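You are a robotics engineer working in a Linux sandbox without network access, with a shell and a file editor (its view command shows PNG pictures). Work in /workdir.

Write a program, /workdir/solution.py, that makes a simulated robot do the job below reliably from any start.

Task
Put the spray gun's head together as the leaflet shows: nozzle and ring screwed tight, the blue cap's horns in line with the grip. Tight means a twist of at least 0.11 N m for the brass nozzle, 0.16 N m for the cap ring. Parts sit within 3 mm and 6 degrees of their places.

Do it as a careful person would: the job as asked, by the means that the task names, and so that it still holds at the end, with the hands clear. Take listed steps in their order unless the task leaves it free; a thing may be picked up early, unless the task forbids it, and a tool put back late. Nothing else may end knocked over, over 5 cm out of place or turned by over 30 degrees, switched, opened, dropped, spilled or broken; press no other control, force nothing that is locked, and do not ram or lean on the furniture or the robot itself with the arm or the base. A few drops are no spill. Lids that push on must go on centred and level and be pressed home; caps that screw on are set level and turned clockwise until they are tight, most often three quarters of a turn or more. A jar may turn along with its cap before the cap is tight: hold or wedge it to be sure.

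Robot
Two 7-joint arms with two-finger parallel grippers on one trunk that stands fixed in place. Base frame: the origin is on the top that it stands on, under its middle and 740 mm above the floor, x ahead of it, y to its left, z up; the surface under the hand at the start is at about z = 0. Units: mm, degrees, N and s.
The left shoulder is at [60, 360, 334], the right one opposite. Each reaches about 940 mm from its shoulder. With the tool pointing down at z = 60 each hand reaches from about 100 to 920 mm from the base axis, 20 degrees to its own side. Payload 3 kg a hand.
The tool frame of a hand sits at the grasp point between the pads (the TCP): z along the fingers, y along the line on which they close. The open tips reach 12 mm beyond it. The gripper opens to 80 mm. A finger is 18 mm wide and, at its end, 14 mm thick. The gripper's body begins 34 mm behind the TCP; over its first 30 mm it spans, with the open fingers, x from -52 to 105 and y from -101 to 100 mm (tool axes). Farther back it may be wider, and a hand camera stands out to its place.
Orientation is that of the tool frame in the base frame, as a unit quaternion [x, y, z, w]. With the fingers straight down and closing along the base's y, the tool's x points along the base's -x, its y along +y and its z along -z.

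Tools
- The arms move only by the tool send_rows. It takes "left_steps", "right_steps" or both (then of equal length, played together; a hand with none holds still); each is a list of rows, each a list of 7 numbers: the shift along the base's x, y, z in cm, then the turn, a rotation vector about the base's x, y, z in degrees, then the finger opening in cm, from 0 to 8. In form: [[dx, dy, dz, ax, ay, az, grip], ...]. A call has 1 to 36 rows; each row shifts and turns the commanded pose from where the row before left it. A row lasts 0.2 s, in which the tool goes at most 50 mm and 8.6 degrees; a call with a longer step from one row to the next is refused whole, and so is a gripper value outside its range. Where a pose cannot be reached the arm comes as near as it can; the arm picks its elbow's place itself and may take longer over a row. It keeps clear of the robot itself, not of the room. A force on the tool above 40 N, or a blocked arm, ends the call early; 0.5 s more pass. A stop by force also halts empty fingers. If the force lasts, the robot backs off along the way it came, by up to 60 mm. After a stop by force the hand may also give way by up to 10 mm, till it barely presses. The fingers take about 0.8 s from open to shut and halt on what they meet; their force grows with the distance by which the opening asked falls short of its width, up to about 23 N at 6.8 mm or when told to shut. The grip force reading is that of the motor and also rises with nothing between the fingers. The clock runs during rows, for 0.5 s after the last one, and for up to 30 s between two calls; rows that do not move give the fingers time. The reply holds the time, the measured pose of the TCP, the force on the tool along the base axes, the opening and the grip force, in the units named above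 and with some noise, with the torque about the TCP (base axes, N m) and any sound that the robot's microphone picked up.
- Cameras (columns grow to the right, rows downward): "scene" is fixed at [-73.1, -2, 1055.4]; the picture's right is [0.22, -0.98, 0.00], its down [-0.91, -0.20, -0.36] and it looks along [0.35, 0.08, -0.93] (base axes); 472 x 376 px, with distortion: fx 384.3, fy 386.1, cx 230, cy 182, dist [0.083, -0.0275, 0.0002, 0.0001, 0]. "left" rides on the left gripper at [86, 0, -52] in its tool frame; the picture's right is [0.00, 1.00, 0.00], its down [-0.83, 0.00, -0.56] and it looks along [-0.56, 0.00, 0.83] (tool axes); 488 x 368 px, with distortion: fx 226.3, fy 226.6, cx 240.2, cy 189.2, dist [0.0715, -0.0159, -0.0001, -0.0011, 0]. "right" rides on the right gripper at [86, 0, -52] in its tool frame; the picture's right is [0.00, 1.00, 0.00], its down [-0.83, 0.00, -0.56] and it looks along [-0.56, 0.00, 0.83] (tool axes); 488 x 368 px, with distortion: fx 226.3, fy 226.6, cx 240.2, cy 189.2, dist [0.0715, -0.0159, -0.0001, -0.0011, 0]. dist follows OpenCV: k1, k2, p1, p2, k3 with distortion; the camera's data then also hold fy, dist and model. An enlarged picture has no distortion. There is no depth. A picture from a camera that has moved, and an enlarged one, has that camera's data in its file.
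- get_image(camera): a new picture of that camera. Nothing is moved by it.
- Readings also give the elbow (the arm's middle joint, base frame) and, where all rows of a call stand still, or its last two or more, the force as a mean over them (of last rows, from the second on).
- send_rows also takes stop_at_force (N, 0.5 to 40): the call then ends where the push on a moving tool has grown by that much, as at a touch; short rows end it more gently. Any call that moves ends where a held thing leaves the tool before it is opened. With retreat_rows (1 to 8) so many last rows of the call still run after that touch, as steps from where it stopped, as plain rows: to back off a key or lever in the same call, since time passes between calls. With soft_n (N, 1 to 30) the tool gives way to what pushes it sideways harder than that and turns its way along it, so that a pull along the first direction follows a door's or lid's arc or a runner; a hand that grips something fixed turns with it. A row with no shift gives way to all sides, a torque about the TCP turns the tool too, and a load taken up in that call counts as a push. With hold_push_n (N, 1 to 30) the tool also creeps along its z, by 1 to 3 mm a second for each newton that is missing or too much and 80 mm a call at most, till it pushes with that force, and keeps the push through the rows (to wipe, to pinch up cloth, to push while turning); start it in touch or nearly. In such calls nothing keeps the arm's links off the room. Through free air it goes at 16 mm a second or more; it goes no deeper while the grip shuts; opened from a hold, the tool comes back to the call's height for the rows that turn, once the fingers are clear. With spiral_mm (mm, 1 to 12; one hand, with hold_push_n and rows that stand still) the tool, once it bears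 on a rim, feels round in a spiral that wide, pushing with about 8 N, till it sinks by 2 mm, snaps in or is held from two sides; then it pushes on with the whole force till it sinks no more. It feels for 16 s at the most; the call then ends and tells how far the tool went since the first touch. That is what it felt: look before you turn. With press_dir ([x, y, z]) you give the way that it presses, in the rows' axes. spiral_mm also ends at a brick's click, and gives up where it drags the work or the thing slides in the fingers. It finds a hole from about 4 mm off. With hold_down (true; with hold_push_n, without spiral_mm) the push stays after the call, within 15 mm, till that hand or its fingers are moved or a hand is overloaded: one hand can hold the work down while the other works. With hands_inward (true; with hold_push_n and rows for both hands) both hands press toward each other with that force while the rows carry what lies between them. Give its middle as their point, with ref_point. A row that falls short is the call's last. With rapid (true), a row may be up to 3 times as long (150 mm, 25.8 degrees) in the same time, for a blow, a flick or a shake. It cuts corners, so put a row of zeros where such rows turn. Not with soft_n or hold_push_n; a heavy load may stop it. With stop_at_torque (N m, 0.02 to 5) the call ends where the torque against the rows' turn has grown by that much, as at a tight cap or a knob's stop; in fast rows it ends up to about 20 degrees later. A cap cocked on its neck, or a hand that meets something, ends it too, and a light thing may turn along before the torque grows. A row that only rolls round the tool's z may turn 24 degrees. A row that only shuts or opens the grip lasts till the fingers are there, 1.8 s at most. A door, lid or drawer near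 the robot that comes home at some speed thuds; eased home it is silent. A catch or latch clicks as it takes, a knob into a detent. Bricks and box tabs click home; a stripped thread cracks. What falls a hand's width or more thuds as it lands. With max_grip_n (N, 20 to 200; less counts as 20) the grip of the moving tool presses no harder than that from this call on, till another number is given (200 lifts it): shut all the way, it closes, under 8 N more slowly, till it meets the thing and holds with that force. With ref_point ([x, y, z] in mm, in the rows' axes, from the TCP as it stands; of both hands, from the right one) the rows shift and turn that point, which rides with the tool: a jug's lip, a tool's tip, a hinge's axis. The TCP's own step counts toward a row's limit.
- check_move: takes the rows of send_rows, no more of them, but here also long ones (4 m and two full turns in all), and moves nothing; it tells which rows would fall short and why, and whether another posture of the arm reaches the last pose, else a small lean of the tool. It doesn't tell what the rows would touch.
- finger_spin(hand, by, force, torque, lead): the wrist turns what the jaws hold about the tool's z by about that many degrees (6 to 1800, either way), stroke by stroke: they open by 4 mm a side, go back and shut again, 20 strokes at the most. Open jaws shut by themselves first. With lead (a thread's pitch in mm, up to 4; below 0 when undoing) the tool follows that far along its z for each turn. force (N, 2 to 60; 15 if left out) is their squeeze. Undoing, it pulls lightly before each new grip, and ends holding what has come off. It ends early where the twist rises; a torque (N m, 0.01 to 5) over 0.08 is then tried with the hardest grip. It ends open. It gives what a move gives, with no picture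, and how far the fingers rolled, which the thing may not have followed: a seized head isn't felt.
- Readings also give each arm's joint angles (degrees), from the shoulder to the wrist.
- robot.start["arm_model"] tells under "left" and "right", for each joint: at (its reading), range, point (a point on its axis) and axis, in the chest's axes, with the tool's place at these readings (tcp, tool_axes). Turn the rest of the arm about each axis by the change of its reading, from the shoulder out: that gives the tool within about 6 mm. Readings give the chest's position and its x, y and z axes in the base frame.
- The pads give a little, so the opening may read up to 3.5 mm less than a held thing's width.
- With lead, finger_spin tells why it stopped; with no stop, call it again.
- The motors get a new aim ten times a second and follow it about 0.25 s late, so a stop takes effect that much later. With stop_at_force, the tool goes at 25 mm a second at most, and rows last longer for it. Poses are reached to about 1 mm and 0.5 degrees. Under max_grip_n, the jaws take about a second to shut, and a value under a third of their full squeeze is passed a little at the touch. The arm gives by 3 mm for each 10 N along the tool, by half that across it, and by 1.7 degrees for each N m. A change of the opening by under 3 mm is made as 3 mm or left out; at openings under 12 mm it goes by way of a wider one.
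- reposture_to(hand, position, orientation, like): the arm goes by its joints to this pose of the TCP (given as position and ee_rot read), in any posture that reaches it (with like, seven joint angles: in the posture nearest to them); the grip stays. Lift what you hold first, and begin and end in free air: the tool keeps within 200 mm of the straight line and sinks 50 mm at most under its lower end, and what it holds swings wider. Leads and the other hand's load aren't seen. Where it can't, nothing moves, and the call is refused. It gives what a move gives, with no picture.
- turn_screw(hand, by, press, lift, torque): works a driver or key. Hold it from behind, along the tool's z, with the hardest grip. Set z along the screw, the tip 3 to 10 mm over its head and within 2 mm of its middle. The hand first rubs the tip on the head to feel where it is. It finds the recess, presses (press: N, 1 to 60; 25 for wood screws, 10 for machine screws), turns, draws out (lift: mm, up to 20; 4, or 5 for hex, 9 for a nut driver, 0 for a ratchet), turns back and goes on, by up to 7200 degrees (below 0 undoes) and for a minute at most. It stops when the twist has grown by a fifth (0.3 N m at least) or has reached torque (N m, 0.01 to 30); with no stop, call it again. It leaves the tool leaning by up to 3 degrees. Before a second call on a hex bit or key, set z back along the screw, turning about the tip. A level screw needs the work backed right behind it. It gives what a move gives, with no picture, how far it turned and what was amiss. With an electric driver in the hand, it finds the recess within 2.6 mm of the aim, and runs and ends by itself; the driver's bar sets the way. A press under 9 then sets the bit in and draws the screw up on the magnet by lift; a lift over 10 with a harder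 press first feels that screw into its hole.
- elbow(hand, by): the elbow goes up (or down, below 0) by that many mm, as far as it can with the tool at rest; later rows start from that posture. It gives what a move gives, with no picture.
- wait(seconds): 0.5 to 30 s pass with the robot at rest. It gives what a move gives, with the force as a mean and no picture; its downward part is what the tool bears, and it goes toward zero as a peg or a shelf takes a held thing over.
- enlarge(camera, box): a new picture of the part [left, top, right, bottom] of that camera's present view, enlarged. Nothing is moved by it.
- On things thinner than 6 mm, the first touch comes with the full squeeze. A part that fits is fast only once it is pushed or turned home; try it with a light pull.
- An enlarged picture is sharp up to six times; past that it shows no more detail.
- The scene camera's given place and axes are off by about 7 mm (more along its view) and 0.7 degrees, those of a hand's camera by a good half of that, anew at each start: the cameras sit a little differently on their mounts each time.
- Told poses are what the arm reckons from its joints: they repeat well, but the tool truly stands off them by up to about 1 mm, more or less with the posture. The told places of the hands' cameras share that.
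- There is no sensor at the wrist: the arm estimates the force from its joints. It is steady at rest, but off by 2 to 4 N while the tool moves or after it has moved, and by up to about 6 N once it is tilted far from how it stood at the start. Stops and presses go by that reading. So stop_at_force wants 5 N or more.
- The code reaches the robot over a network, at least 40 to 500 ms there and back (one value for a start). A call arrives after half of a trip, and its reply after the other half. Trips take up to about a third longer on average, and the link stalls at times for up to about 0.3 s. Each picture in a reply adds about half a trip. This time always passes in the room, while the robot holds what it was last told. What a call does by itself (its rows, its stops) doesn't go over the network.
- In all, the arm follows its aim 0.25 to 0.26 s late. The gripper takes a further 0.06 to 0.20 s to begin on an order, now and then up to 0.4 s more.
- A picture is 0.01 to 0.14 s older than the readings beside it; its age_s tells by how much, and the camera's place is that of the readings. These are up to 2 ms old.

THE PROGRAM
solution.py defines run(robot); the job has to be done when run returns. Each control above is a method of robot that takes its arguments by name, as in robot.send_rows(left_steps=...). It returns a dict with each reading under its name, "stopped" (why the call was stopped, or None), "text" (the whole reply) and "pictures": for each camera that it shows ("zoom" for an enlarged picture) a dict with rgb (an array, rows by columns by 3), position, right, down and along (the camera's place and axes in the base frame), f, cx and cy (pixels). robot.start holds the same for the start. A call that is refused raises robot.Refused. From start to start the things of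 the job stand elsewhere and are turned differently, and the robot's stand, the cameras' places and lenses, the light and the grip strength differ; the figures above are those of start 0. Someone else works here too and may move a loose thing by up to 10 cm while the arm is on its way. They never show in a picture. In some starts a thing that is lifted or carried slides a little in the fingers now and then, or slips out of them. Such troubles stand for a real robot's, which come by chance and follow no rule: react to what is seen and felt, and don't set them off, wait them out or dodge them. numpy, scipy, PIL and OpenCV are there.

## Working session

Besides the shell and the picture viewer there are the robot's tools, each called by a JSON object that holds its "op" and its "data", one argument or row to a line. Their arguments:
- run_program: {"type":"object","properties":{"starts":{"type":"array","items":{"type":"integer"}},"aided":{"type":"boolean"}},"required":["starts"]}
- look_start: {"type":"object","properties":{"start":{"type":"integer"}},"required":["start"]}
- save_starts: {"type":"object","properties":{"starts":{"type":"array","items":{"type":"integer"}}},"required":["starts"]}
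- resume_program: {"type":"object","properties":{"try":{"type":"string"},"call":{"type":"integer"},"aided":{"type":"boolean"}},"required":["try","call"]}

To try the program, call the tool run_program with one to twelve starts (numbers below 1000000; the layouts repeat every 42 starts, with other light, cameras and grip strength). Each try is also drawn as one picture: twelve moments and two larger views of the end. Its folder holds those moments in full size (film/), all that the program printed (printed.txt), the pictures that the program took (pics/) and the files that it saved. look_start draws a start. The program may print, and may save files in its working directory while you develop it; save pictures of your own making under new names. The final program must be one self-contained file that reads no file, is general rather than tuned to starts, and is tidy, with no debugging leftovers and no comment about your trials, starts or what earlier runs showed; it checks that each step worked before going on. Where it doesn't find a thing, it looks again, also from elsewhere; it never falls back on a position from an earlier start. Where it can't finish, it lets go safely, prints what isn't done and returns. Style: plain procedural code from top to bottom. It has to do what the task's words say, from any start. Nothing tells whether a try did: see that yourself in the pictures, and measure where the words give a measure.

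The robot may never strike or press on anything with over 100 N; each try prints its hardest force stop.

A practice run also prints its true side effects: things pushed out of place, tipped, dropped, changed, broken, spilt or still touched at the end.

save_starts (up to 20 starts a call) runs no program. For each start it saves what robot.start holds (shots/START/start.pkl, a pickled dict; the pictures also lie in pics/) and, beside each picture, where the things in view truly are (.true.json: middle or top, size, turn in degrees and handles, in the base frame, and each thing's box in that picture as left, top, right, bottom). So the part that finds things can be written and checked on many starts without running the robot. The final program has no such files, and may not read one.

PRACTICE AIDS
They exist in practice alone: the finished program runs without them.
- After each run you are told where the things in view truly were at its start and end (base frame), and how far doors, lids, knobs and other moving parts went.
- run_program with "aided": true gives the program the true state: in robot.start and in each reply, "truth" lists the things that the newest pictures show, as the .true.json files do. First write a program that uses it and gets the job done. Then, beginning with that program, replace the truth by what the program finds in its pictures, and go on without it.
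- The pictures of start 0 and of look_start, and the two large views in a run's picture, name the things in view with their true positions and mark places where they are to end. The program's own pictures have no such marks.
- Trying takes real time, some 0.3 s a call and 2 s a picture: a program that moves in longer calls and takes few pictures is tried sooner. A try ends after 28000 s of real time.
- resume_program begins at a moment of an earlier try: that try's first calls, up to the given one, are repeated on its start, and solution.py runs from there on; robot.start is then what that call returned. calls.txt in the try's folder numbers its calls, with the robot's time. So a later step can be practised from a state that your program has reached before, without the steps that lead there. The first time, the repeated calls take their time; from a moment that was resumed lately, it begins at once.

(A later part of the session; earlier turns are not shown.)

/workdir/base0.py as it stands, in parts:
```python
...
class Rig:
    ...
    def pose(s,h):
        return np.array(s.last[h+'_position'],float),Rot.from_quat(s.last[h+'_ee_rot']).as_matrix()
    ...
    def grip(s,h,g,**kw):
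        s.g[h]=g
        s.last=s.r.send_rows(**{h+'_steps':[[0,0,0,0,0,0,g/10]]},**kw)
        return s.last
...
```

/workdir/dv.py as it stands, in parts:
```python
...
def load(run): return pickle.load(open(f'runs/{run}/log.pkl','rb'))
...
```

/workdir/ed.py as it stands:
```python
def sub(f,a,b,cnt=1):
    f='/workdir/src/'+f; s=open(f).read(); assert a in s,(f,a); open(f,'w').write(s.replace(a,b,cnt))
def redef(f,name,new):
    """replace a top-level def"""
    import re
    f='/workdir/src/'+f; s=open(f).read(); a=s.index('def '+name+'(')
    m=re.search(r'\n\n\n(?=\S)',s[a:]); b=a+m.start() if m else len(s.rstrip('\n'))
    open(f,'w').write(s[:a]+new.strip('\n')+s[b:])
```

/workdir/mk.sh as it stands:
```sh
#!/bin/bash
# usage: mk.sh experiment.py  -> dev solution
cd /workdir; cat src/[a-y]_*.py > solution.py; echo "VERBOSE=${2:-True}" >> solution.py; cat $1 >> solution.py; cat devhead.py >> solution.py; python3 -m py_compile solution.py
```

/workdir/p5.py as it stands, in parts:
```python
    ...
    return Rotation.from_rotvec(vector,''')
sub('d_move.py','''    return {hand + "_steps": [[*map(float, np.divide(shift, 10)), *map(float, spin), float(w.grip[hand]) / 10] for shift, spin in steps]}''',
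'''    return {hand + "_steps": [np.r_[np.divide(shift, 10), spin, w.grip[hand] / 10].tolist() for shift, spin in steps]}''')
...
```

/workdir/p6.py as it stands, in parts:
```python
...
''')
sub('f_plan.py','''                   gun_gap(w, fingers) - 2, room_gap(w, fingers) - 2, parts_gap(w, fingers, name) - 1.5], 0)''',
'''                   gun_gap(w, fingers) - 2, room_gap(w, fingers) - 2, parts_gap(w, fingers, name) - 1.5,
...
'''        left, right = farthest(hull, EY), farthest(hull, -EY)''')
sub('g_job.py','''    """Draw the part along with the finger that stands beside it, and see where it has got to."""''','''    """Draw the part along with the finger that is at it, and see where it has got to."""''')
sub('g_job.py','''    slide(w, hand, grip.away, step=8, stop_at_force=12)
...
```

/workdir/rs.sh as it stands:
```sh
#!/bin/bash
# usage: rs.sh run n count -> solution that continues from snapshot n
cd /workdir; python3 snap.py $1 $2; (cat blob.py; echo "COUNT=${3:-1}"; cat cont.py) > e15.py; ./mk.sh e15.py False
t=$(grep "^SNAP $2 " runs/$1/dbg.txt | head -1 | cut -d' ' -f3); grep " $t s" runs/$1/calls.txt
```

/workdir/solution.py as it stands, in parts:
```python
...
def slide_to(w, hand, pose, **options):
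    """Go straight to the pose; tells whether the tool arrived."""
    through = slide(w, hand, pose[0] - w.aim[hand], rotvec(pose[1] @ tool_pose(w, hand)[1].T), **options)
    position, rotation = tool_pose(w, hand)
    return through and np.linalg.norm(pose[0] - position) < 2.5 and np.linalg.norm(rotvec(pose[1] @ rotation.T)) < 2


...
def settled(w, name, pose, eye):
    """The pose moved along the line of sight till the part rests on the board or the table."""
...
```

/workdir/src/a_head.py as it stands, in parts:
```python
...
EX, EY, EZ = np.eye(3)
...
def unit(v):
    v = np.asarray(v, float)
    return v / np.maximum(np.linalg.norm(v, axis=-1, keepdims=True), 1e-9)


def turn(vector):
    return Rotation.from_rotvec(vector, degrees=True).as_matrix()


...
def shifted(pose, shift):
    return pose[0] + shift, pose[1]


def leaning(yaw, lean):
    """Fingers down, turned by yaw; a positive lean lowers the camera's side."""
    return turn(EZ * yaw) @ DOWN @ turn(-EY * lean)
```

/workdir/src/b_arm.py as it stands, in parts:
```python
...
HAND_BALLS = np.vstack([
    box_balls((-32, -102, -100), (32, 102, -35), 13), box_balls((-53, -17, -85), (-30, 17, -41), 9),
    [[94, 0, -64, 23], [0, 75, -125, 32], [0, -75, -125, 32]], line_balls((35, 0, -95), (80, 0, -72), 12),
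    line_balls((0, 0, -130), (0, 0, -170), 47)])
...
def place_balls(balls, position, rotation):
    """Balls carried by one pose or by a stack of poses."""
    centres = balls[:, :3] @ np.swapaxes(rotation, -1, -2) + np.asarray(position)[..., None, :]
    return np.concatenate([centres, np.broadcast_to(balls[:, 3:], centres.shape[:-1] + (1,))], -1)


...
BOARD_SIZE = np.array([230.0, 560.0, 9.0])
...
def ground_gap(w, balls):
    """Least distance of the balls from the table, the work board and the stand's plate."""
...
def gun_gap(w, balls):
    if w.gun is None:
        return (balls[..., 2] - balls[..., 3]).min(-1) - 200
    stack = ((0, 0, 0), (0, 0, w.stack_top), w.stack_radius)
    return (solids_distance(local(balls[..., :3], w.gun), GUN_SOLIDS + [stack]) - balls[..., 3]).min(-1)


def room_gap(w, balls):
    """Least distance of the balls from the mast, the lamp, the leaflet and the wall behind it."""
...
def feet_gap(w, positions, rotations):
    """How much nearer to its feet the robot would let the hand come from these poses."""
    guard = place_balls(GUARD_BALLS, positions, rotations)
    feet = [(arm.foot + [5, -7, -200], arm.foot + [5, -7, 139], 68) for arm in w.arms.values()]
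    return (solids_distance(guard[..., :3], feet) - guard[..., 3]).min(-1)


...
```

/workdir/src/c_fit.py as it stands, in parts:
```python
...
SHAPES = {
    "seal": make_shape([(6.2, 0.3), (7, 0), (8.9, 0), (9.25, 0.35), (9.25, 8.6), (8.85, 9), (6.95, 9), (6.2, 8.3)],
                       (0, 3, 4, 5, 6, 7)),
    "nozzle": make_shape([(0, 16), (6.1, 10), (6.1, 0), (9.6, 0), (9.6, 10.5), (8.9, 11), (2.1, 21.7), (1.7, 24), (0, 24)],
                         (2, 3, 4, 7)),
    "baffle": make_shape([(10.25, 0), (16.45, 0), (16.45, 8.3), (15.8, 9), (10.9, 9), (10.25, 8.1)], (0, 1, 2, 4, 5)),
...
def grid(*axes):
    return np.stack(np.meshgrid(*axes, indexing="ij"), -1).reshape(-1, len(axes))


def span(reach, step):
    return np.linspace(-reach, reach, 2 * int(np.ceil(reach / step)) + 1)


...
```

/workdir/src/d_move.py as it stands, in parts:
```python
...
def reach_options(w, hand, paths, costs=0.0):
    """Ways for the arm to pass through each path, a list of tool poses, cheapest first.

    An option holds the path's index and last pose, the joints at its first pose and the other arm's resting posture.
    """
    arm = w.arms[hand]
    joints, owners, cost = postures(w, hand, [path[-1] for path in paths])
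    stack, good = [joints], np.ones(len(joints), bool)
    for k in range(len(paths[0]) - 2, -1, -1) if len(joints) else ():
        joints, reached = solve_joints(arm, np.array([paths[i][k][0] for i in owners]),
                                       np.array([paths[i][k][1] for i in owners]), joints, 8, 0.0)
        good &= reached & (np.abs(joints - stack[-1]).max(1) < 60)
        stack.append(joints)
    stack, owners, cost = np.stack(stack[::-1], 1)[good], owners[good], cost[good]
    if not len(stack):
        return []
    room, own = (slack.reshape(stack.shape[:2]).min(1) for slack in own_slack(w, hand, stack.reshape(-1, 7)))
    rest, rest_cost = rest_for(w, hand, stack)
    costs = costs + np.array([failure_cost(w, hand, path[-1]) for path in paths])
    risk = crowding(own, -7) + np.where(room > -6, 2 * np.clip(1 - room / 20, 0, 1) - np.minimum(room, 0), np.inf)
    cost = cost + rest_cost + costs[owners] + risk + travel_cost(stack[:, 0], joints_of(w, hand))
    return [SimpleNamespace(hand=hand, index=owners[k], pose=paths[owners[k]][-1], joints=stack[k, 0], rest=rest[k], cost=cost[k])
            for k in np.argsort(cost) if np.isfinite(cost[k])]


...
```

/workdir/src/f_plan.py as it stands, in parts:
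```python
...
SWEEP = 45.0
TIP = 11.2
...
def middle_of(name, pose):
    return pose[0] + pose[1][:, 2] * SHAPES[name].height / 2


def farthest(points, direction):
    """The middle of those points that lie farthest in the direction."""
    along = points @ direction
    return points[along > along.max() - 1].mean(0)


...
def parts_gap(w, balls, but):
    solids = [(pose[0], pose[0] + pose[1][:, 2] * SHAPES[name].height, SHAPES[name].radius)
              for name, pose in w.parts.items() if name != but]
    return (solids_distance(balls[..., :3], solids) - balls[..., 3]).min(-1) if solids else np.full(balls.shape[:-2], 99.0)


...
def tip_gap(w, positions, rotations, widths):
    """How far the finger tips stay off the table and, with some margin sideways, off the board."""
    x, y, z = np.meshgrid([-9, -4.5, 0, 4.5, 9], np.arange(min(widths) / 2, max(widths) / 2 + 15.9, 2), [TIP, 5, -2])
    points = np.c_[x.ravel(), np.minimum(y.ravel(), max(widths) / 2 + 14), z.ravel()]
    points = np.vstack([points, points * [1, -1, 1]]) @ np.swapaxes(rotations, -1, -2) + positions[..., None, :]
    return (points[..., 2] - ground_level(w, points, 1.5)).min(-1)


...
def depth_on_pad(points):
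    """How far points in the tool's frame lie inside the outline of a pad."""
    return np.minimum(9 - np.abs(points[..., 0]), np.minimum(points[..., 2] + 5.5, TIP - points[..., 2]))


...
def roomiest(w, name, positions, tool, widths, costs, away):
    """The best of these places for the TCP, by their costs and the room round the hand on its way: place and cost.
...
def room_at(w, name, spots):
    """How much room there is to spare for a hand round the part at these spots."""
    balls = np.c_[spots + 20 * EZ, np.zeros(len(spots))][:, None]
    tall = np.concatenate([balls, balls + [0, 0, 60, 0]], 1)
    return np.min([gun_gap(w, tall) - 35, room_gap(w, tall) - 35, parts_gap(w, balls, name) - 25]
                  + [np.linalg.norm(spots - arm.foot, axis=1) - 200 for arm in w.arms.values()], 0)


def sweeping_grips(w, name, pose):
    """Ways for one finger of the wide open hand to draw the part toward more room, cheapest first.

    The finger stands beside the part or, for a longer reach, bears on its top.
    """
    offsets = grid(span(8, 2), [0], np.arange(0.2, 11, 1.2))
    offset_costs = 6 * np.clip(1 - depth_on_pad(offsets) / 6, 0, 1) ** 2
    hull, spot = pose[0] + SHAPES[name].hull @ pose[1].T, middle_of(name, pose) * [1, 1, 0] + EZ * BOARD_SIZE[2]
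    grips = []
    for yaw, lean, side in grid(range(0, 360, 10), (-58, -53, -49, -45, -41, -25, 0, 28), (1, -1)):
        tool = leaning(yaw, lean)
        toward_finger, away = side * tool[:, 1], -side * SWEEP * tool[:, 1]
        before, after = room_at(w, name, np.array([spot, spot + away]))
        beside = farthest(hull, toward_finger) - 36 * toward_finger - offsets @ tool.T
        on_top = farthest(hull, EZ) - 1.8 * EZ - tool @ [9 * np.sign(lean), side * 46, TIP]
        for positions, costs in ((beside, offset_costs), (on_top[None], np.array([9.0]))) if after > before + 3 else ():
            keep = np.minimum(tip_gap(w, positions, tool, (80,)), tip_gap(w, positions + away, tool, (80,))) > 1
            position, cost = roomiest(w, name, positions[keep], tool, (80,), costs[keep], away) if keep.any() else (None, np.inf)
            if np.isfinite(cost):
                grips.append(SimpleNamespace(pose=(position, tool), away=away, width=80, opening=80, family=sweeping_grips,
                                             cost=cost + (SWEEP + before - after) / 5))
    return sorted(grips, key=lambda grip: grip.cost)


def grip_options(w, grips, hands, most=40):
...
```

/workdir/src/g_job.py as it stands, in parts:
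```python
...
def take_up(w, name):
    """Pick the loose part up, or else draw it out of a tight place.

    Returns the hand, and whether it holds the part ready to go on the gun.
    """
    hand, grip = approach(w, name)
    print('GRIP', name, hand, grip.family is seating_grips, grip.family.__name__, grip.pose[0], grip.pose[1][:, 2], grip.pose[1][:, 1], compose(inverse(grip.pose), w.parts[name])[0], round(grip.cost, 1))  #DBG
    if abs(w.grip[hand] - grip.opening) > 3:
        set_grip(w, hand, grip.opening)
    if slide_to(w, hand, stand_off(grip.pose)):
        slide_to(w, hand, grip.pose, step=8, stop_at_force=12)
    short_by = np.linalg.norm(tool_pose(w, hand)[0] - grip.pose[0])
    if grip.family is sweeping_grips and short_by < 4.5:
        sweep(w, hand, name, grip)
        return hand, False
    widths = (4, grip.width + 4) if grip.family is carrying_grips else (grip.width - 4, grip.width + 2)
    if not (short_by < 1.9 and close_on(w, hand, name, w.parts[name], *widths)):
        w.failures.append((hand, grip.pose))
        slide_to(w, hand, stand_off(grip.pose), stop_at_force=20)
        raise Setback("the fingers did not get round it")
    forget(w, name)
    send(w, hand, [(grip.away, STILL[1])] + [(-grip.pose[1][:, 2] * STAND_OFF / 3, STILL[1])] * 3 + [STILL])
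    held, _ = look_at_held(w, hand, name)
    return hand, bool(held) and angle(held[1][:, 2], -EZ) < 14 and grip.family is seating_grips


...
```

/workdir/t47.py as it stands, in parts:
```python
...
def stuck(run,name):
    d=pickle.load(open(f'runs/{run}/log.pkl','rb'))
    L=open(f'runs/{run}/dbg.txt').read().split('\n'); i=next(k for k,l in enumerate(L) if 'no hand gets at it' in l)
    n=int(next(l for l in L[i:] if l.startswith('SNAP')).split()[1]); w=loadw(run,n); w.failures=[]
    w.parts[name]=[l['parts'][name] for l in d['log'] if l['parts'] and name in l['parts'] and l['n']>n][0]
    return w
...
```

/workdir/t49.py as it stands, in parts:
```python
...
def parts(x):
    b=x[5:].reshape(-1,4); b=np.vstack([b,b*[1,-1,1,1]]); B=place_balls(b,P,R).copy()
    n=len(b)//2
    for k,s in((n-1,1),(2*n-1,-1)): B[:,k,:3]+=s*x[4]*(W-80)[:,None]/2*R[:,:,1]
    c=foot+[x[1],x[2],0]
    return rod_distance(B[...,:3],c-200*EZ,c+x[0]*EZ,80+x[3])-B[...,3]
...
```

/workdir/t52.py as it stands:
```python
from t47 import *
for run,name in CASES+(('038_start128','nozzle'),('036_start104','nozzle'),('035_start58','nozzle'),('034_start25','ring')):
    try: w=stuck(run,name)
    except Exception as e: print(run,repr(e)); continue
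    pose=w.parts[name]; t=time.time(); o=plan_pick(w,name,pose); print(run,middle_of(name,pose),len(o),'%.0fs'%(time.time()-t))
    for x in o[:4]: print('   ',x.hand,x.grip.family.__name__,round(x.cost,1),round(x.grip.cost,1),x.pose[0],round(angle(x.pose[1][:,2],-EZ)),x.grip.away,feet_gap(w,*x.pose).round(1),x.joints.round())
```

```bash
cd /workdir && cat > p7.py <<'E'
from ed import *
sub('d_move.py','''np.where(room > -6, 2 * np.clip(1 - room / 20, 0, 1) - np.minimum(room, 0), np.inf)''','''np.where(room > -9, 2 * np.clip(1 - room / 20, 0, 1) + np.minimum(room / 2, 0) ** 2, np.inf)''')
sub('f_plan.py','grid(range(0, 360, 10), (-58,','grid(range(0, 360, 6), (-58,')
E
python3 p7.py; python3 t52.py | head -16 | cut -c1-170; cat cont.py; cat snap.py; grep -n "SNAP\|no hand" runs/044_start172/dbg.txt | head -6
```

```text
044_start172 [172.71 334.     6.17] 103 20s
    right sweeping_grips 63.2 13.1 [204.64 367.15  22.95] 45 [30.11 33.44  0.  ] 10.9 [35. 61. 43. 94. 17. 26. 83.]
    right sweeping_grips 64.5 13.1 [204.64 367.15  22.95] 45 [30.11 33.44  0.  ] 10.9 [63. 50.  9. 90. 61. 40. 61.]
    right sweeping_grips 64.7 17.2 [201.81 369.72  22.81] 49 [26.45 36.41  0.  ] 14.1 [61. 53.  9. 86. 60. 48. 57.]
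    right sweeping_grips 65.0 13.9 [201.   370.3   22.95] 45 [26.45 36.41  0.  ] 8.1 [36. 63. 43. 89. 14. 33. 82.]
042_start155 [112.85 260.45   5.88] 15 17s
    right sweeping_grips 70.1 17.3 [ 87.07 222.32  22.66] 45 [-26.45 -36.41  -0.  ] 3.7 [ 61.  32.  17. 124.  79.  33.  39.]
    right sweeping_grips 71.2 17.3 [ 87.07 222.32  22.66] 45 [-26.45 -36.41  -0.  ] 3.7 [104.  34. -28. 124.  94.  53.  38.]
    right sweeping_grips 76.8 17.3 [ 87.07 222.32  22.66] 45 [-26.45 -36.41  -0.  ] 3.7 [ 20.  52.  56. 131.  25.   8.  72.]
    right sweeping_grips 78.5 13.2 [ 91.19 219.83  22.66] 45 [-22.5  -38.97  -0.  ] 5.5 [ 62.  32.  15. 122.  72.  38.  40.]
034_start21 [166.83 385.95   6.35] 69 18s
    left sweeping_grips 67.4 13.5 [177.92 430.62  23.13] 45 [ 9.36 44.02  0.  ] 8.7 [-14.   6.   3. 168. -21.  51.  -3.]
    left sweeping_grips 67.6 16.5 [178.89 430.42  22.99] 49 [ 9.36 44.02  0.  ] 12.7 [-10.  10.   1. 165. -19.  54.  -2.]
    left sweeping_grips 67.6 13.5 [177.92 430.62  23.13] 45 [ 9.36 44.02  0.  ] 8.7 [ -4.   6.  -5. 168. -19.  51.  -4.]
    left sweeping_grips 67.7 16.5 [178.89 430.42  22.99] 49 [ 9.36 44.02  0.  ] 12.7 [ -2.  10.  -6. 165. -18.  54.  -4.]
038_start128 [288.79 -58.91  18.2 ] 476 16s
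def job(robot):
    w = robot.restore(BLOB, NCALL)
    w.failures = []
    to_do = [n for n in ORDER if n not in w.seated]
    try:
        for name in list(to_do)[:COUNT]:
            fit_part(w, name)
            to_do.remove(name)
        print("The head is done")
    except (Trouble, Setback, robot.Refused) as trouble:
        print(f"Stopping: {trouble}. Not done: {', '.join(to_do)}.")
    stand_back(w, to_do[0] if to_do else None)
# usage: snap.py run n  -> writes blob.py with BLOB, N
import sys,pickle,base64,zlib,glob
d=pickle.load(open(sorted(glob.glob(f'/workdir/runs/{sys.argv[1]}*'),key=len)[0]+'/log.pkl','rb')); n=int(sys.argv[2])
open('/workdir/blob.py','w').write(f"BLOB={base64.b64encode(zlib.compress(d['snaps'][n]))!r}\nNCALL={n}\n")
9:SNAP 17 9.8
24:SNAP 28 46.8
50:The seal: no hand gets at it. Beginning again.
51:SNAP 55 75.5
65:The seal: no hand gets at it. Beginning again.
66:SNAP 69 103.1
```

```bash
cd /workdir && ./mk.sh e0.py False
```

```text
(no output)
```

{"op": "run_program", "data": {
  "starts": [172,155,21,128],
  "aided": true
}}

```text
start 172: the program ran to its end; ended at 448 s after 242 calls; force stops 0; side effects: none; picture: runs/046_start172/film.png
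truly, at the start (base frame, mm): nozzle seal middle [202.0, 281.0, 5.0], turned -33.0 degrees; air baffle middle [212.0, 57.0, 13.0], turned -158.0 degrees; air cap middle [306.0, -129.0, 27.0], turned 154.0 degrees; brass nozzle middle [187.0, -138.0, 9.0], turned -133.0 degrees; cap ring middle [404.0, 43.0, 20.0], turned 152.0 degrees; spray gun leaflet middle [569.0, 40.0, 133.0], turned -93.0 degrees; spray gun middle [310.0, 113.0, 93.0], turned -90.0 degrees; spray gun work board middle [330.0, 100.0, 5.0], turned -90.0 degrees
truly, at the end (base frame, mm): nozzle seal middle [153.0, 313.0, 5.0], turned -33.0 degrees; air baffle middle [212.0, 57.0, 13.0], turned -158.0 degrees; air cap middle [306.0, -129.0, 27.0], turned 154.0 degrees; brass nozzle middle [187.0, -138.0, 9.0], turned -133.0 degrees; cap ring middle [404.0, 43.0, 20.0], turned 152.0 degrees; spray gun middle [310.0, 113.0, 93.0], turned -90.0 degrees; spray gun work board middle [330.0, 100.0, 5.0], turned -90.0 degrees

start 155: the program ran to its end; ended at 662 s after 223 calls; force stops 0; side effects: none; picture: runs/046_start155/film.png
truly, at the start (base frame, mm): nozzle seal middle [75.0, 189.0, 5.0], turned -156.0 degrees; air baffle middle [258.0, 231.0, 14.0], turned 0.0 degrees; air cap middle [383.0, 171.0, 27.0], turned -51.0 degrees; brass nozzle middle [164.0, -209.0, 18.0], turned -113.0 degrees; cap ring middle [292.0, -153.0, 20.0], turned 61.0 degrees; spray gun leaflet middle [539.0, 95.0, 133.0], turned -86.0 degrees
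truly, at the end (base frame, mm): air baffle middle [260.0, 45.0, 154.0], turned -48.0 degrees; air cap middle [260.0, 45.0, 176.0], turned 90.0 degrees; brass nozzle middle [260.0, 45.0, 170.0], turned -95.0 degrees; cap ring middle [260.0, 45.0, 154.0], turned 30.0 degrees

start 21: the program ran to its end; ended at 669 s after 284 calls; force stops 0; side effects: none; picture: runs/046_start21/film.png
truly, at the start (base frame, mm): nozzle seal middle [209.0, 330.0, 10.0], turned -164.0 degrees; air baffle middle [286.0, 393.0, 14.0], turned 7.0 degrees; air cap middle [196.0, -100.0, 18.0], turned -84.0 degrees; brass nozzle middle [199.0, -32.0, 9.0], turned 127.0 degrees; cap ring middle [379.0, -15.0, 20.0], turned -143.0 degrees; spray gun leaflet middle [595.0, 161.0, 133.0], turned -86.0 degrees; spray gun middle [310.0, 163.0, 93.0], turned -90.0 degrees; spray gun work board middle [330.0, 150.0, 5.0], turned -90.0 degrees
truly, at the end (base frame, mm): air cap middle [309.0, 145.0, 176.0], turned 90.0 degrees; cap ring middle [310.0, 145.0, 154.0], turned -164.0 degrees

start 128: the program ran to its end; ended at 691 s after 272 calls; force stops 0; side effects: none; picture: runs/046_start128/film.png
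truly, at the start (base frame, mm): nozzle seal middle [126.0, 217.0, 5.0], turned -78.0 degrees; air baffle middle [276.0, 334.0, 12.0], turned -31.0 degrees; air cap middle [150.0, -254.0, 18.0], turned -1.0 degrees; brass nozzle middle [316.0, -118.0, 18.0], turned 134.0 degrees; cap ring middle [348.0, -259.0, 11.0], turned 174.0 degrees; spray gun leaflet middle [537.0, 93.0, 133.0], turned -93.0 degrees
truly, at the end (base frame, mm): air cap middle [259.0, 45.0, 176.0], turned 90.0 degrees; brass nozzle middle [260.0, 45.0, 170.0], turned 39.0 degrees; cap ring middle [260.0, 45.0, 154.0], turned 59.0 degrees
```

```bash
cd /workdir && cp final_a.py solution.py; python3 sm.py 046 | cut -c1-400; grep -v "recognise \(noz\|baf\|cap\|rin\)" runs/046_start172/dbg.txt | sed -n 3,50p | cut -c1-220
```

```text
21: seaR* seaR* seaR @ nozR* nozR* nozL* nozL @ s1010 s64t s1t bafL* bafL capL h0.2 rinR s1050 s12t s1t h-1.4 OK
128: seaR nozL* nozL* nozL* nozL s940 s156t s1t bafR* bafR capL* capL @ h-2.5 h0.8 rinL s960 s106t s1t h-0.9 OK
155: seaR @ nozL^ nozL* nozL s1091t s90 s2t bafR capR h0.7 <174 The ring: it is not where it was seen> rinL @ s950 s129t s1t h0.6 OK
172: seaR <29 The seal: the fingers did not get round it> <46 The seal: no hand gets at it> <68 The seal: no hand gets at it> <90 The seal: no hand gets at it> <113 The seal: no hand gets at it> <135 The seal: no hand gets at it> <156 The seal: no hand gets at it> <179 The seal: no hand gets at it> <202 The seal: no hand gets at it> <231 The seal: no hand gets at it> <231 Stopping: the seal could 
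  [9] 9.9 repost r  p[335.4, 0.7, 445.2] F[0.1, 1.3, 0.8] T[0.13, 0.14, 0.08] w79.9/0.1 q[40, -5, 3, 107, 21, 102, 42] dq2  
   recognise seal [ 207.4 -162.4    6.9] 15 [11. 19. 53.]
   recognise seal [204.2 278.8   5.5] 2 [75. 53. 99.]
SNAP 18 9.9
  [19] 30.4 repost l  p[382.2, 388.3, 538.1] F[-0.5, 0.7, 0.3] T[0.0, 0.08, -0.09] w79.9/0.0 q[-4, -40, 0, 125, 0, 95, -40] dq1  
  [20] 31.9 send_r r  p[335.5, 0.7, 445.0] F[0.3, -1.4, -0.6] T[0.35, 0.25, -0.07] w32.4/0.0 q[40, -5, 3, 107, 22, 102, 42]  
  [21] 35.5 repost r  p[296.6, 196.9, 180.0] F[-3.4, 0.5, -1.8] T[-0.13, -0.27, -0.03] w32.4/0.0 q[30, 36, 44, 99, -28, 72, -50] dq1  
  [22] 37.2 repost r  p[210.7, 278.9, 66.6] F[-2.0, 1.3, -1.0] T[0.09, -0.07, 0.09] w32.4/0.0 q[31, 58, 52, 97, -49, 53, -78] dq2  
   recognise seal [202.6 281.9   6.1] 0 [84. 36. 88.]
   board [-0.8  0. ] [1.]
   CHECK {'stopped': None, 'text': 'every row is in reach', 'every row is in reach': '', 'pictures': {}}
GRIP seal right True seating_grips [204.1 281.9  14.1] [-0.  0. -1.] [-0. -1. -0.] [-1.5  0.  12.5] 1.7
  [25] 40.0 send_r r  p[204.5, 282.0, 63.9] F[-2.1, 1.8, -1.9] T[-0.25, -0.08, 0.14] w32.4/0.0 q[35, 56, 50, 98, -53, 52, -73]  
  [26] 42.8 send_r r {'stop_at_force': 12} p[204.3, 281.7, 14.4] F[-2.3, -0.3, -0.4] T[0.11, -0.09, 0.09] w32.4/0.0 q[37, 61, 46, 96, -56, 49, -72]  
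  [27] 44.3 send_r r  p[204.5, 281.5, 14.4] F[-3.1, -1.8, -0.8] T[0.21, -0.17, 0.11] w0.0/20.6 q[38, 61, 46, 96, -56, 49, -72]  
  [28] 45.7 send_r r  p[204.5, 281.5, 14.4] F[-3.1, -1.7, -0.9] T[0.21, -0.18, 0.1] w31.1/0.1 q[38, 61, 46, 96, -56, 49, -72]  
  [29] 48.6 send_r r {'stop_at_force': 20} p[204.0, 281.4, 64.4] F[-1.1, 0.2, -1.3] T[-0.01, 0.03, 0.01] w31.1/0.0 q[35, 56, 49, 98, -52, 52, -73]  
The seal: the fingers did not get round it. Beginning again.
SNAP 29 48.6
  [30] 50.8 repost r  p[408.3, 140.8, 199.6] F[-4.5, 1.4, 1.9] T[-0.2, -0.27, 0.05] w31.1/0.1 q[24, 30, 40, 104, -35, 67, -60] dq1  
  [31] 53.0 repost r  p[537.9, -315.0, 363.0] F[-2.7, -0.5, 0.0] T[0.06, 0.0, 0.12] w31.1/0.1 q[-6, -8, 18, 122, -18, 76, -49] dq2  
  [32] 55.9 repost r  p[300.6, -560.4, 457.7] F[-2.3, 0.3, 0.3] T[0.04, -0.07, 0.09] w31.1/0.1 q[-40, -45, 0, 140, 0, 85, -40] dq0  
  [33] 58.4 repost l  p[268.0, 225.8, 368.4] F[-0.2, -0.4, 0.7] T[0.33, 0.05, 0.01] w79.9/0.1 q[27, -37, -4, 146, 10, 100, 24] dq1  
   recognise seal [ 211.6 -173.    18.1] 36 [ 5. 10. 83.]
   recognise seal [ 269.3 -190.4    8.2] 28 [ 4.  1. 65.]
   recognise seal [ 246.7 -188.5    9.6] 95 [8. 0. 0.]
   recognise seal [ 267.4 -188.6   10. ] 69 [ 6.  0. 73.]
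   recognise seal [431.8 406.    9.6] 83 [ 2. 11. 51.]
  [46] 74.7 repost l  p[352.9, 95.5, 457.9] F[-1.3, -1.1, 1.7] T[0.12, -0.04, -0.19] w79.9/0.0 q[30, -13, 2, 113, 17, 107, 33] dq1  
   recognise seal [ 207.6 -149.     9.4] 85 [12.  8. 30.]
   recognise seal [153.3 313.    5.8] 2 [68. 50. 99.]
The seal: no hand gets at it. Beginning again.
SNAP 53 74.7
  [54] 102.8 repost l  p[233.4, 248.1, 368.1] F[-1.1, 0.2, 1.8] T[0.11, -0.18, -0.12] w79.9/0.0 q[25, -45, -3, 151, 10, 103, 23] dq1  
   recognise seal [ 191.3 -170.5    9.3] 91 [4. 2. 9.]
   recognise seal [ 355.9 -180.2   18.5] 45 [10.  0. 39.]
   recognise seal [ 207.5 -173.     9.7] 51 [10.  1. 41.]
   recognise seal [ 289.1 -180.2   18.6] 46 [ 9.  0. 13.]
   recognise seal [ 322.6 -153.5   18.7] 82 [16.  0. 45.]
  [68] 120.2 repost l  p[352.8, 95.9, 458.0] F[-0.6, 0.3, 1.2] T[0.05, 0.18, -0.04] w79.9/0.1 q[29, -13, 3, 113, 18, 107, 33] dq3  
   recognise seal [ 206.1 -153.7    9.4] 43 [ 5. 13. 38.]
   recognise seal [153.6 312.6   5.8] 2 [ 69.  49. 100.]
The seal: no hand gets at it. Beginning again.
SNAP 75 120.2
  [76] 148.3 repost l  p[233.6, 247.2, 367.7] F[-0.7, 0.6, 1.4] T[-0.01, 0.05, 0.0] w79.9/0.0 q[26, -45, -4, 151, 10, 103, 23] dq1  
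   recognise seal [ 195.5 -190.     5.7] 8 [ 5.  4. 20.]
   recognise seal [ 342.7 -179.6   18.6] 47 [ 9.  0. 55.]
   recognise seal [ 209.5 -173.    17.4] 31 [ 4.  2. 54.]
```

```bash
cd /workdir && cat > p8.py <<'E'
from ed import *
redef('f_plan.py','sweeping_grips','''
def sweeping_grips(w, name, pose):
    """Ways for one finger of the wide open hand to draw the part toward more room, cheapest first.

    The finger stands beside the part or, for a longer reach, bears on its top.
    """
    offsets = grid(span(8, 2), [0], np.arange(0.2, 11, 1.2))
    offset_costs, shortfalls = 6 * np.clip(1 - depth_on_pad(offsets) / 6, 0, 1) ** 2, np.array([0.0, 3, 6])
    hull, spot = pose[0] + SHAPES[name].hull @ pose[1].T, middle_of(name, pose) * [1, 1, 0] + EZ * BOARD_SIZE[2]
    grips = []
    for yaw, lean, side in grid(range(0, 360, 6), (-58, -53, -49, -45, -41, -25, 0, 28), (1, -1)):
        tool = leaning(yaw, lean)
        toward_finger, away = side * tool[:, 1], -side * SWEEP * tool[:, 1]
        before, after = room_at(w, name, np.array([spot, spot + away]))
        beside = farthest(hull, toward_finger) - 36 * toward_finger - offsets @ tool.T
        on_top = farthest(hull, EZ) - 1.8 * EZ - tool @ [9 * np.sign(lean), side * 46, TIP] - np.outer(shortfalls, toward_finger)
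        for positions, costs in ((beside, offset_costs), (on_top, 9 + shortfalls)) if after > before + 3 else ():
            keep = np.minimum(tip_gap(w, positions, tool, (80,)), tip_gap(w, positions + away, tool, (80,))) > 1
            position, cost = roomiest(w, name, positions[keep], tool, (80,), costs[keep], away) if keep.any() else (None, np.inf)
            if np.isfinite(cost):
                grips.append(SimpleNamespace(pose=(position, tool), away=away, width=80, opening=80, family=sweeping_grips,
                                             cost=cost + (SWEEP + before - after) / 5))
    return sorted(grips, key=lambda grip: grip.cost)
''')
E
cat > t54.py <<'E'
from t47 import *
for run,name in (('046_start172','seal'),('042_start155','seal')):
    w=stuck(run,name); pose=w.parts[name]; m=middle_of(name,pose); pose=shifted(pose,EZ*(4.5-m[2])); foot=w.arms['left'].foot
    print(run,m); rows=[]
    hull=pose[0] + SHAPES[name].hull @ pose[1].T; out=unit((m-foot)*[1,1,0]); top=farthest(hull,EZ)-1.8*EZ
    for yaw,lean,roll,side,dy,dx in grid(range(0,360,6),[-53,-49,-45,-41,28],(0,5),(1,-1),(0,4,8),(0,4)):
        tool=leaning(yaw,lean)@turn(-EX*roll*side); away=-side*unit(tool[:,1]*[1,1,0])*45
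        if away@out<5: continue
        P=(top-tool@[9*np.sign(lean),side*(46+dy),TIP]-dx*unit(tool[:,2]*[1,1,0]))[None]
        g=feet_gap(w,P,tool)
        if g.max()<-5: continue
        tg=np.minimum(tip_gap(w,P,tool,(80,)),tip_gap(w,P+away,tool,(80,)))
        way=P[:,None]+grid([0,1],np.linspace(0,50,3))@[away,-tool[:,2]]
        body=place_balls(HAND_BALLS,way,tool); s=np.min([ground_gap(w,body),gun_gap(w,body),room_gap(w,body),parts_gap(w,body,name)])-2.5
        if s>0: rows.append((g[0],s,tg[0],yaw,lean,roll,dy,dx,*P[0]))
    rows=np.array(rows); print(len(rows))
    for key in grid((0,5),(0,4,8),(0,4)):
        a=rows[(rows[:,5:8]==key).all(1)]; print(a[np.argsort(-a[:,0])][:1].round(1),a[a[:,2]>1][:,0].max(initial=-9).round(1))
E
python3 t54.py
```

```text
046_start172 [153.63 312.56   5.83]
84
[[ -0.4   3.7  -2.  306.  -45.    0.    0.    0.  191.8 338.3  21.3]] -2.6
[[  2.    0.9  -2.  306.  -45.    0.    0.    4.  194.1 335.1  21.3]] -3.3
[[  2.1   3.2  -2.  306.  -45.    0.    4.    0.  195.  340.7  21.3]] 0.0
[[  5.2   0.4  -2.  306.  -45.    0.    4.    4.  197.4 337.5  21.3]] -1.0
[[  2.7   0.2   6.7 318.  -49.    0.    8.    0.  191.7 351.   21.1]] 2.7
[[  6.7   0.2  -2.  306.  -45.    0.    8.    4.  200.6 339.8  21.3]] 5.7
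[[  3.2   1.5  -8.2 306.  -45.    5.    0.    0.  190.7 341.1  18.4]] -9.0
[[  5.8   1.2  -8.2 306.  -45.    5.    0.    4.  193.5 338.2  18.4]] -9.0
[[  4.7   1.3  -8.4 306.  -45.    5.    4.    0.  193.8 343.7  18.2]] -9.0
[[  8.7   1.3  -8.4 306.  -45.    5.    4.    4.  196.5 340.7  18.2]] -9.0
[[  5.2   1.   -8.4 306.  -45.    5.    8.    0.  196.9 346.2  17.9]] -9.0
[[  9.2   1.   -8.7 306.  -45.    5.    8.    4.  199.6 343.3  17.9]] -9.0
042_start155 [112.85 260.45   5.88]
145
[[  9.4   1.8   7.  324.  -49.    0.    0.    0.   87.9 221.7  21.1]] 9.4
[[  9.5   2.3   7.  330.  -45.    0.    0.    4.   94.7 217.8  21.3]] 9.5
[[ 11.6   3.2   7.  324.  -49.    0.    4.    0.   85.5 218.5  21.1]] 11.6
[[ 15.1   1.1   7.  324.  -49.    0.    4.    4.   88.8 216.1  21.1]] 15.1
[[ 13.4   4.6   7.  324.  -49.    0.    8.    0.   83.2 215.3  21.1]] 13.4
[[ 17.    2.7   7.  324.  -49.    0.    8.    4.   86.4 212.9  21.1]] 17.0
[[ 10.4   2.7   1.3 324.  -49.    5.    0.    0.   84.9 222.9  18.5]] 10.4
[[ 14.3   2.9   1.3 324.  -49.    5.    0.    4.   87.9 220.2  18.5]] 14.3
[[ 11.5   0.1   1.1 330.  -49.    5.    4.    0.   86.8 216.9  18.3]] 11.5
[[ 13.1   7.8   0.6 330.  -45.    5.    4.    4.   89.3 214.8  18.2]] -9.0
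[[ 13.4   1.3   0.8 330.  -49.    5.    8.    0.   84.6 213.5  18. ]] -9.0
[[ 13.9   3.9   0.3 330.  -45.    5.    8.    4.   87.1 211.5  17.9]] -9.0
```

```bash
cd /workdir && ./rs.sh 044_start172 55 1; grep -n -A1 "no hand gets" runs/034_start21/dbg.txt | head -3
```

```text
47 75.5 s reposture_to
35:The seal: no hand gets at it. Beginning again.
36-SNAP 43 60.8
--
```

{"op": "resume_program", "data": {
  "try": "runs/044_start172",
  "call": 47,
  "aided": true
}}

```text
start 172: the program ran to its end; ended at 404 s after 137 calls; force stops 0; side effects: none; picture: runs/047_start172/film.png
truly, at the start (base frame, mm): nozzle seal middle [202.0, 281.0, 5.0], turned -33.0 degrees; air baffle middle [212.0, 57.0, 13.0], turned -158.0 degrees; air cap middle [306.0, -129.0, 27.0], turned 154.0 degrees; brass nozzle middle [187.0, -138.0, 9.0], turned -133.0 degrees; cap ring middle [404.0, 43.0, 20.0], turned 152.0 degrees; spray gun leaflet middle [569.0, 40.0, 133.0], turned -93.0 degrees; spray gun middle [310.0, 113.0, 93.0], turned -90.0 degrees; spray gun work board middle [330.0, 100.0, 5.0], turned -90.0 degrees
truly, at the end (base frame, mm): nozzle seal middle [310.0, 95.0, 154.0], turned -152.0 degrees; air baffle middle [212.0, 57.0, 13.0], turned -159.0 degrees; air cap middle [306.0, -129.0, 27.0], turned 154.0 degrees; brass nozzle middle [187.0, -138.0, 9.0], turned -133.0 degrees; cap ring middle [404.0, 43.0, 20.0], turned 152.0 degrees
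```

```bash
cd /workdir && python3 sm.py 047; grep -v "recognise \(noz\|baf\|cap\|rin\)" runs/047_start172/dbg.txt | sed -n 1,62p | cut -c1-200 | grep -v "repost\|CHECK\|board"
```

```text
172: seaR~ seaL~ seaR~ seaL* seaL @ OK
  [56] 76.8 wait r {'seconds': 0.5} p[299.2, -560.8, 457.7] F[-3.1, -0.3, 0.3] T[0.03, -0.2, 0.06] w31.1/0.0 q[-41, -45, 0, 140, 0, 85, -40]  
SNAP 56 76.8
   recognise seal [ 180.  -146.4    9.3] 90 [10.  9. 52.]
   recognise seal [ 168.  -161.6    9.5] 95 [4. 1. 5.]
   recognise seal [206.9 -66.3   6.4] 16 [11. 19. 56.]
   recognise seal [172.7 334.1   5.9] 1 [64. 52. 99.]
  [71] 117.9 send_r r  p[299.3, -560.7, 457.6] F[-2.4, -0.3, 0.3] T[0.04, -0.1, 0.08] w79.9/0.1 q[-40, -45, 0, 140, 0, 85, -40]  
   recognise seal [172.8 334.    6.5] 1 [88. 46. 98.]
GRIP seal right False sweeping_grips [204.7 367.2  23.3] [-0.5  0.5 -0.7] [0.7 0.7 0. ] [-13.9 -46.   16.1] 13.1
  [77] 134.1 send_r r  p[231.5, 343.6, 58.2] F[-2.1, -0.6, -1.2] T[0.27, 0.12, 0.05] w79.9/0.1 q[36, 60, 42, 94, 20, 26, 82]  
  [78] 137.0 send_r r {'stop_at_force': 12} p[205.0, 367.5, 23.7] F[0.0, 0.0, -1.4] T[0.33, 0.23, 0.08] w79.9/0.0 q[41, 66, 41, 88, 19, 25, 82]  
  [79] 139.7 send_r r {'stop_at_force': 15} p[235.3, 400.3, 23.6] F[-0.3, -0.9, -1.6] T[0.24, 0.15, 0.08] w79.9/0.1 q[46, 71, 37, 74, 17, 32, 85]  
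  [80] 142.7 send_r r {'stop_at_force': 20} p[261.5, 377.3, 59.0] F[-0.8, 0.6, -1.2] T[0.18, 0.32, 0.13] w79.9/0.2 q[41, 65, 38, 81, 19, 34, 84]  
   recognise seal [210.5 365.7   9.7] 100 [67.  0.  0.]
SNAP 81 142.7
   recognise seal [  -7.4 -105.6    9.7] 48 [54.  1.  3.]
   recognise seal [ -10.9 -121.4    4.7] 2 [ 4.  1. 38.]
   recognise seal [ -28.1 -117.3    9.6] 48 [22.  1. 58.]
   recognise seal [  36.  -146.6    9.4] 94 [5. 0. 0.]
   recognise seal [  31.  -107.7    9.3] 86 [16.  4. 57.]
   recognise seal [ 213.3 -158.9   18.8] 100 [65.  2.  4.]
   recognise seal [207.1 -72.5   9.3] 46 [10. 15. 42.]
   recognise seal [173.3 335.5   5.7] 2 [ 70.  53. 100.]
   recognise seal [172.7 336.1   4.7] 1 [81. 45. 97.]
GRIP seal left False sweeping_grips [204.6 369.2  21.5] [-0.5  0.5 -0.7] [0.7 0.7 0. ] [-13.9 -46.   16.2] 13.2
  [111] 212.8 send_r l  p[231.0, 345.1, 56.4] F[-1.3, 0.7, 1.2] T[0.15, -0.16, -0.11] w79.9/0.0 q[14, 7, 4, 167, -23, 51, -3]  
  [112] 216.0 send_r l {'stop_at_force': 12} p[205.4, 367.8, 23.7] F[-1.4, 0.0, 1.9] T[0.0, -0.11, -0.24] w79.9/0.0 q[12, 14, 0, 170, -32, 41, 2] stopped in row 7 (left hand): the force on the tool ch
  [113] 218.7 send_r l {'stop_at_force': 15} p[234.8, 403.7, 21.6] F[-1.8, 0.3, 1.9] T[-0.07, -0.31, -0.16] w79.9/0.0 q[9, 16, -6, 166, -38, 43, 0]  
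  [114] 221.8 send_r l {'stop_at_force': 20} p[260.5, 379.5, 57.6] F[-1.6, 0.8, 2.5] T[-0.22, -0.13, -0.27] w79.9/0.1 q[11, 8, -1, 164, -29, 52, -5]  
   recognise seal [210.5 366.9   9.8] 101 [57.  3.  4.]
SNAP 115 221.8
   recognise seal [  31.9 -108.2    9.5] 91 [13.  5. 61.]
   recognise seal [ -19.4 -117.8    9.6] 48 [21.  1. 24.]
   recognise seal [ -29.4 -106.2    9.6] 48 [53.  1.  7.]
   recognise seal [  32.5 -115.4    9.5] 86 [ 6.  3. 66.]
   recognise seal [206.7 -64.4   5.4] 4 [11. 23. 55.]
   recognise seal [177.3 340.9   5.7] 3 [ 70.  53. 100.]
   recognise seal [176.4 341.1   4.8] 2 [85. 47. 96.]
```

```bash
cd /workdir && grep -v "recognise \(noz\|baf\|cap\|rin\)" runs/047_start172/dbg.txt | sed -n 62,100p | cut -c1-200 | grep -v "repost\|CHECK\|board"; grep "\[112\]" runs/047_start172/dbg.txt | cut -c150-400; python3 - <<'E'
import pickle,numpy as np,cv2
d=pickle.load(open('/workdir/runs/047_start172/log.pkl','rb'))
for l in d['log']:
    t=[x for x in (l['truth'] or []) if 'seal' in x['name']]
    if t and l['by'] in('look_closely',): print(l['n'],l['by'],t[0]['centre'],t[0]['tilt'])
E
```

```text
GRIP seal right False sweeping_grips [208.4 374.2  21.5] [-0.5  0.5 -0.7] [0.7 0.7 0. ] [-13.9 -46.   16.2] 12.9
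  [142] 286.6 send_r r  p[234.6, 350.7, 56.9] F[0.4, 0.3, -1.5] T[0.23, 0.24, 0.2] w79.9/0.1 q[37, 61, 41, 92, 20, 27, 82]  
  [143] 289.5 send_r r {'stop_at_force': 12} p[209.0, 374.4, 23.3] F[0.3, -1.0, 0.2] T[0.22, 0.34, 0.16] w79.9/0.0 q[43, 67, 40, 85, 20, 26, 83]  
  [144] 292.1 send_r r {'stop_at_force': 15} p[238.3, 407.5, 22.4] F[-0.3, -2.5, 5.3] T[0.11, 0.37, 0.01] w79.9/0.1 q[47, 72, 36, 70, 18, 34, 86]  
  [145] 295.2 send_r r {'stop_at_force': 20} p[264.4, 383.6, 56.9] F[-1.8, -0.2, -1.0] T[0.09, 0.18, -0.09] w79.9/0.1 q[42, 66, 38, 79, 19, 34, 84]  
   recognise seal [204.7 373.5   6.3] 17 [85. 49. 99.]
SNAP 146 295.2
  [150] 311.2 send_r l  p[381.8, 388.4, 537.9] F[0.6, 1.4, -0.9] T[0.01, 0.07, -0.12] w32.7/0.0 q[-4, -40, -1, 125, 0, 95, -39]  
   recognise seal [205.5 374.2   6.5] 0 [85. 51. 98.]
GRIP seal left False turning_grips [207.3 374.2  18.9] [-0.7 -0.  -0.7] [ 0.  1. -0.] [-10.7   0.   13.2] 6.4
  [154] 324.1 send_r l  p[243.2, 374.6, 54.2] F[-0.5, 0.6, 1.7] T[0.03, -0.09, -0.03] w32.7/0.0 q[10, 10, -12, 163, 0, 52, -3]  
  [155] 327.2 send_r l {'stop_at_force': 12} p[206.7, 373.8, 19.3] F[-1.1, -2.1, 1.7] T[0.48, -0.17, -0.19] w32.7/0.0 q[10, 16, -10, 166, 2, 43, -4]  
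  [156] 328.5 send_r l  p[206.8, 373.9, 19.3] F[-1.2, -1.9, 1.5] T[0.44, -0.14, -0.19] w17.8/30.0 q[9, 16, -10, 166, 3, 43, -5]  
  [157] 330.3 send_r l  p[241.9, 374.0, 69.9] F[-1.6, -0.9, 1.5] T[0.1, -0.12, -0.14] w17.6/30.2 q[10, 6, -12, 163, -1, 56, -2]  
   held seal [-11.4  -0.   13. ] | [-10.6   0.1  14. ] ax[40.9 -0.3] y150 0.74 | [-10.5   0.1  13.9] ax[40.9 -0.5] y149 0.74
SNAP 158 330.3
   held seal [-11.4  -0.   13. ] | [-10.7   0.1  14.1] ax[40.6 -0.1] y150 0.72 | [-9.6  0.1 13.2] ax[42.9 -0.1] y150 0.67
  [162] 350.8 send_r l {'stop_at_force': 7} p[505.5, 368.9, 18.9] F[-1.4, -0.2, 2.6] T[0.26, -0.19, 0.11] w17.3/30.1 q[-9, 38, 2, 115, 15, 68, 12] stopped in row 7 (left hand): the force on the tool c
  [163] 352.1 wait l {'seconds': 0.5} p[505.4, 368.9, 18.9] F[-1.5, -0.2, 2.2] T[0.26, -0.18, 0.11] w17.3/30.6 q[-9, 38, 2, 115, 15, 68, 12]  
DOWN seal [503.8 368.1   1.3] 2.2203539366753327
  [164] 353.4 send_r l  p[505.4, 368.9, 18.8] F[-1.2, -0.2, 2.1] T[0.28, -0.17, 0.12] w32.4/0.1 q[-9, 38, 2, 115, 15, 68, 12]  
  [165] 354.8 wait l {'seconds': 0.5} p[505.4, 368.9, 18.8] F[-1.5, -0.2, 2.0] T[0.27, -0.18, 0.11] w32.4/0.1 q[-9, 38, 2, 115, 15, 68, 12]  
  [166] 356.4 send_r l  p[506.0, 369.2, 69.7] F[-0.4, -0.8, 0.7] T[0.3, -0.14, -0.15] w32.4/0.1 q[-9, 31, 2, 117, 15, 73, 13]  
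   recognise seal [504.  368.2   6.4] 0 [83. 56. 99.]
   recognise seal [502.8 368.6   5.7] 1 [87. 43. 99.]
pped in row 7 (left hand): the force on the tool changed by as much as was asked; the commanded pose now lies on the row's line, as far along as the tool got ["stopped in row 7 (left hand): the force on the tool changed by as much as was asked; the co
75 look_closely [172.0, 334.0, 5.0] 0
81 look_closely [173.0, 336.0, 5.0] 0
109 look_closely [173.0, 336.0, 5.0] 0
115 look_closely [177.0, 341.0, 5.0] 0
140 look_closely [177.0, 341.0, 5.0] 0
146 look_closely [205.0, 374.0, 5.0] 0
152 look_closely [205.0, 374.0, 5.0] 0
167 look_closely [505.0, 369.0, 5.0] 0
170 look_closely [505.0, 369.0, 5.0] 0
```

```bash
cd /workdir && cat > p9.py <<'E'
from ed import *
sub('f_plan.py','''    hull, spot = pose[0] + SHAPES[name].hull @ pose[1].T, middle_of(name, pose) * [1, 1, 0] + EZ * BOARD_SIZE[2]
''','''    spot = middle_of(name, pose) * [1, 1, 0] + EZ * BOARD_SIZE[2]
    hull = settled(w, name, pose, spot + 500 * EZ)[0] + SHAPES[name].hull @ pose[1].T
''')
sub('f_plan.py','farthest(hull, EZ) - 1.8 * EZ','farthest(hull, EZ) - 2.2 * EZ')
sub('g_job.py','''        slide_to(w, hand, grip.pose, step=8, stop_at_force=12)
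''','''        slide_to(w, hand, grip.pose, step=8, stop_at_force=24 if grip.family is sweeping_grips else 12)
''')
E
python3 p9.py; ./rs.sh 042_start155 32 1; cp solution.py r1.py; ./rs.sh 034_start21 43 1; cp solution.py r2.py; ./rs.sh 044_start172 55 1; cp solution.py r3.py; cp r1.py solution.py
```

```text
25 40.1 s reposture_to
37 60.8 s reposture_to
38 60.8 s get_image
47 75.5 s reposture_to
```

{"op": "resume_program", "data": {
  "try": "runs/042_start155",
  "call": 25,
  "aided": true
}}

```text
start 155: the program ran to its end; ended at 322 s after 109 calls; force stops 0; side effects: none; picture: runs/048_start155/film.png
truly, at the start (base frame, mm): nozzle seal middle [75.0, 189.0, 5.0], turned -156.0 degrees; air baffle middle [258.0, 231.0, 14.0], turned 0.0 degrees; air cap middle [383.0, 171.0, 27.0], turned -51.0 degrees; brass nozzle middle [164.0, -209.0, 18.0], turned -113.0 degrees; cap ring middle [292.0, -153.0, 20.0], turned 61.0 degrees; spray gun leaflet middle [539.0, 95.0, 133.0], turned -86.0 degrees
truly, at the end (base frame, mm): nozzle seal middle [260.0, 45.0, 154.0], turned 166.0 degrees; air baffle middle [258.0, 231.0, 14.0], turned 0.0 degrees; air cap middle [383.0, 171.0, 27.0], turned -51.0 degrees; brass nozzle middle [164.0, -209.0, 18.0], turned -113.0 degrees; cap ring middle [292.0, -153.0, 20.0], turned 61.0 degrees
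```

```bash
cd /workdir && cp r2.py solution.py
```

```text
(no output)
```

{"op": "resume_program", "data": {
  "try": "runs/034_start21",
  "call": 37,
  "aided": true
}}

```text
start 21: the program ran to its end; ended at 479 s after 119 calls; force stops 0; side effects: none; picture: runs/049_start21/film.png
truly, at the start (base frame, mm): nozzle seal middle [209.0, 330.0, 10.0], turned -164.0 degrees; air baffle middle [286.0, 393.0, 14.0], turned 7.0 degrees; air cap middle [196.0, -100.0, 18.0], turned -84.0 degrees; brass nozzle middle [199.0, -32.0, 9.0], turned 127.0 degrees; cap ring middle [379.0, -15.0, 20.0], turned -143.0 degrees; spray gun leaflet middle [595.0, 161.0, 133.0], turned -86.0 degrees; spray gun middle [310.0, 163.0, 93.0], turned -90.0 degrees; spray gun work board middle [330.0, 150.0, 5.0], turned -90.0 degrees
truly, at the end (base frame, mm): nozzle seal middle [310.0, 145.0, 154.0], turned -133.0 degrees; air baffle middle [286.0, 393.0, 14.0], turned 7.0 degrees; air cap middle [196.0, -100.0, 18.0], turned -84.0 degrees; brass nozzle middle [199.0, -32.0, 9.0], turned 127.0 degrees; cap ring middle [379.0, -15.0, 20.0], turned -143.0 degrees
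```

```bash
cd /workdir && cp r3.py solution.py
```

```text
(no output)
```

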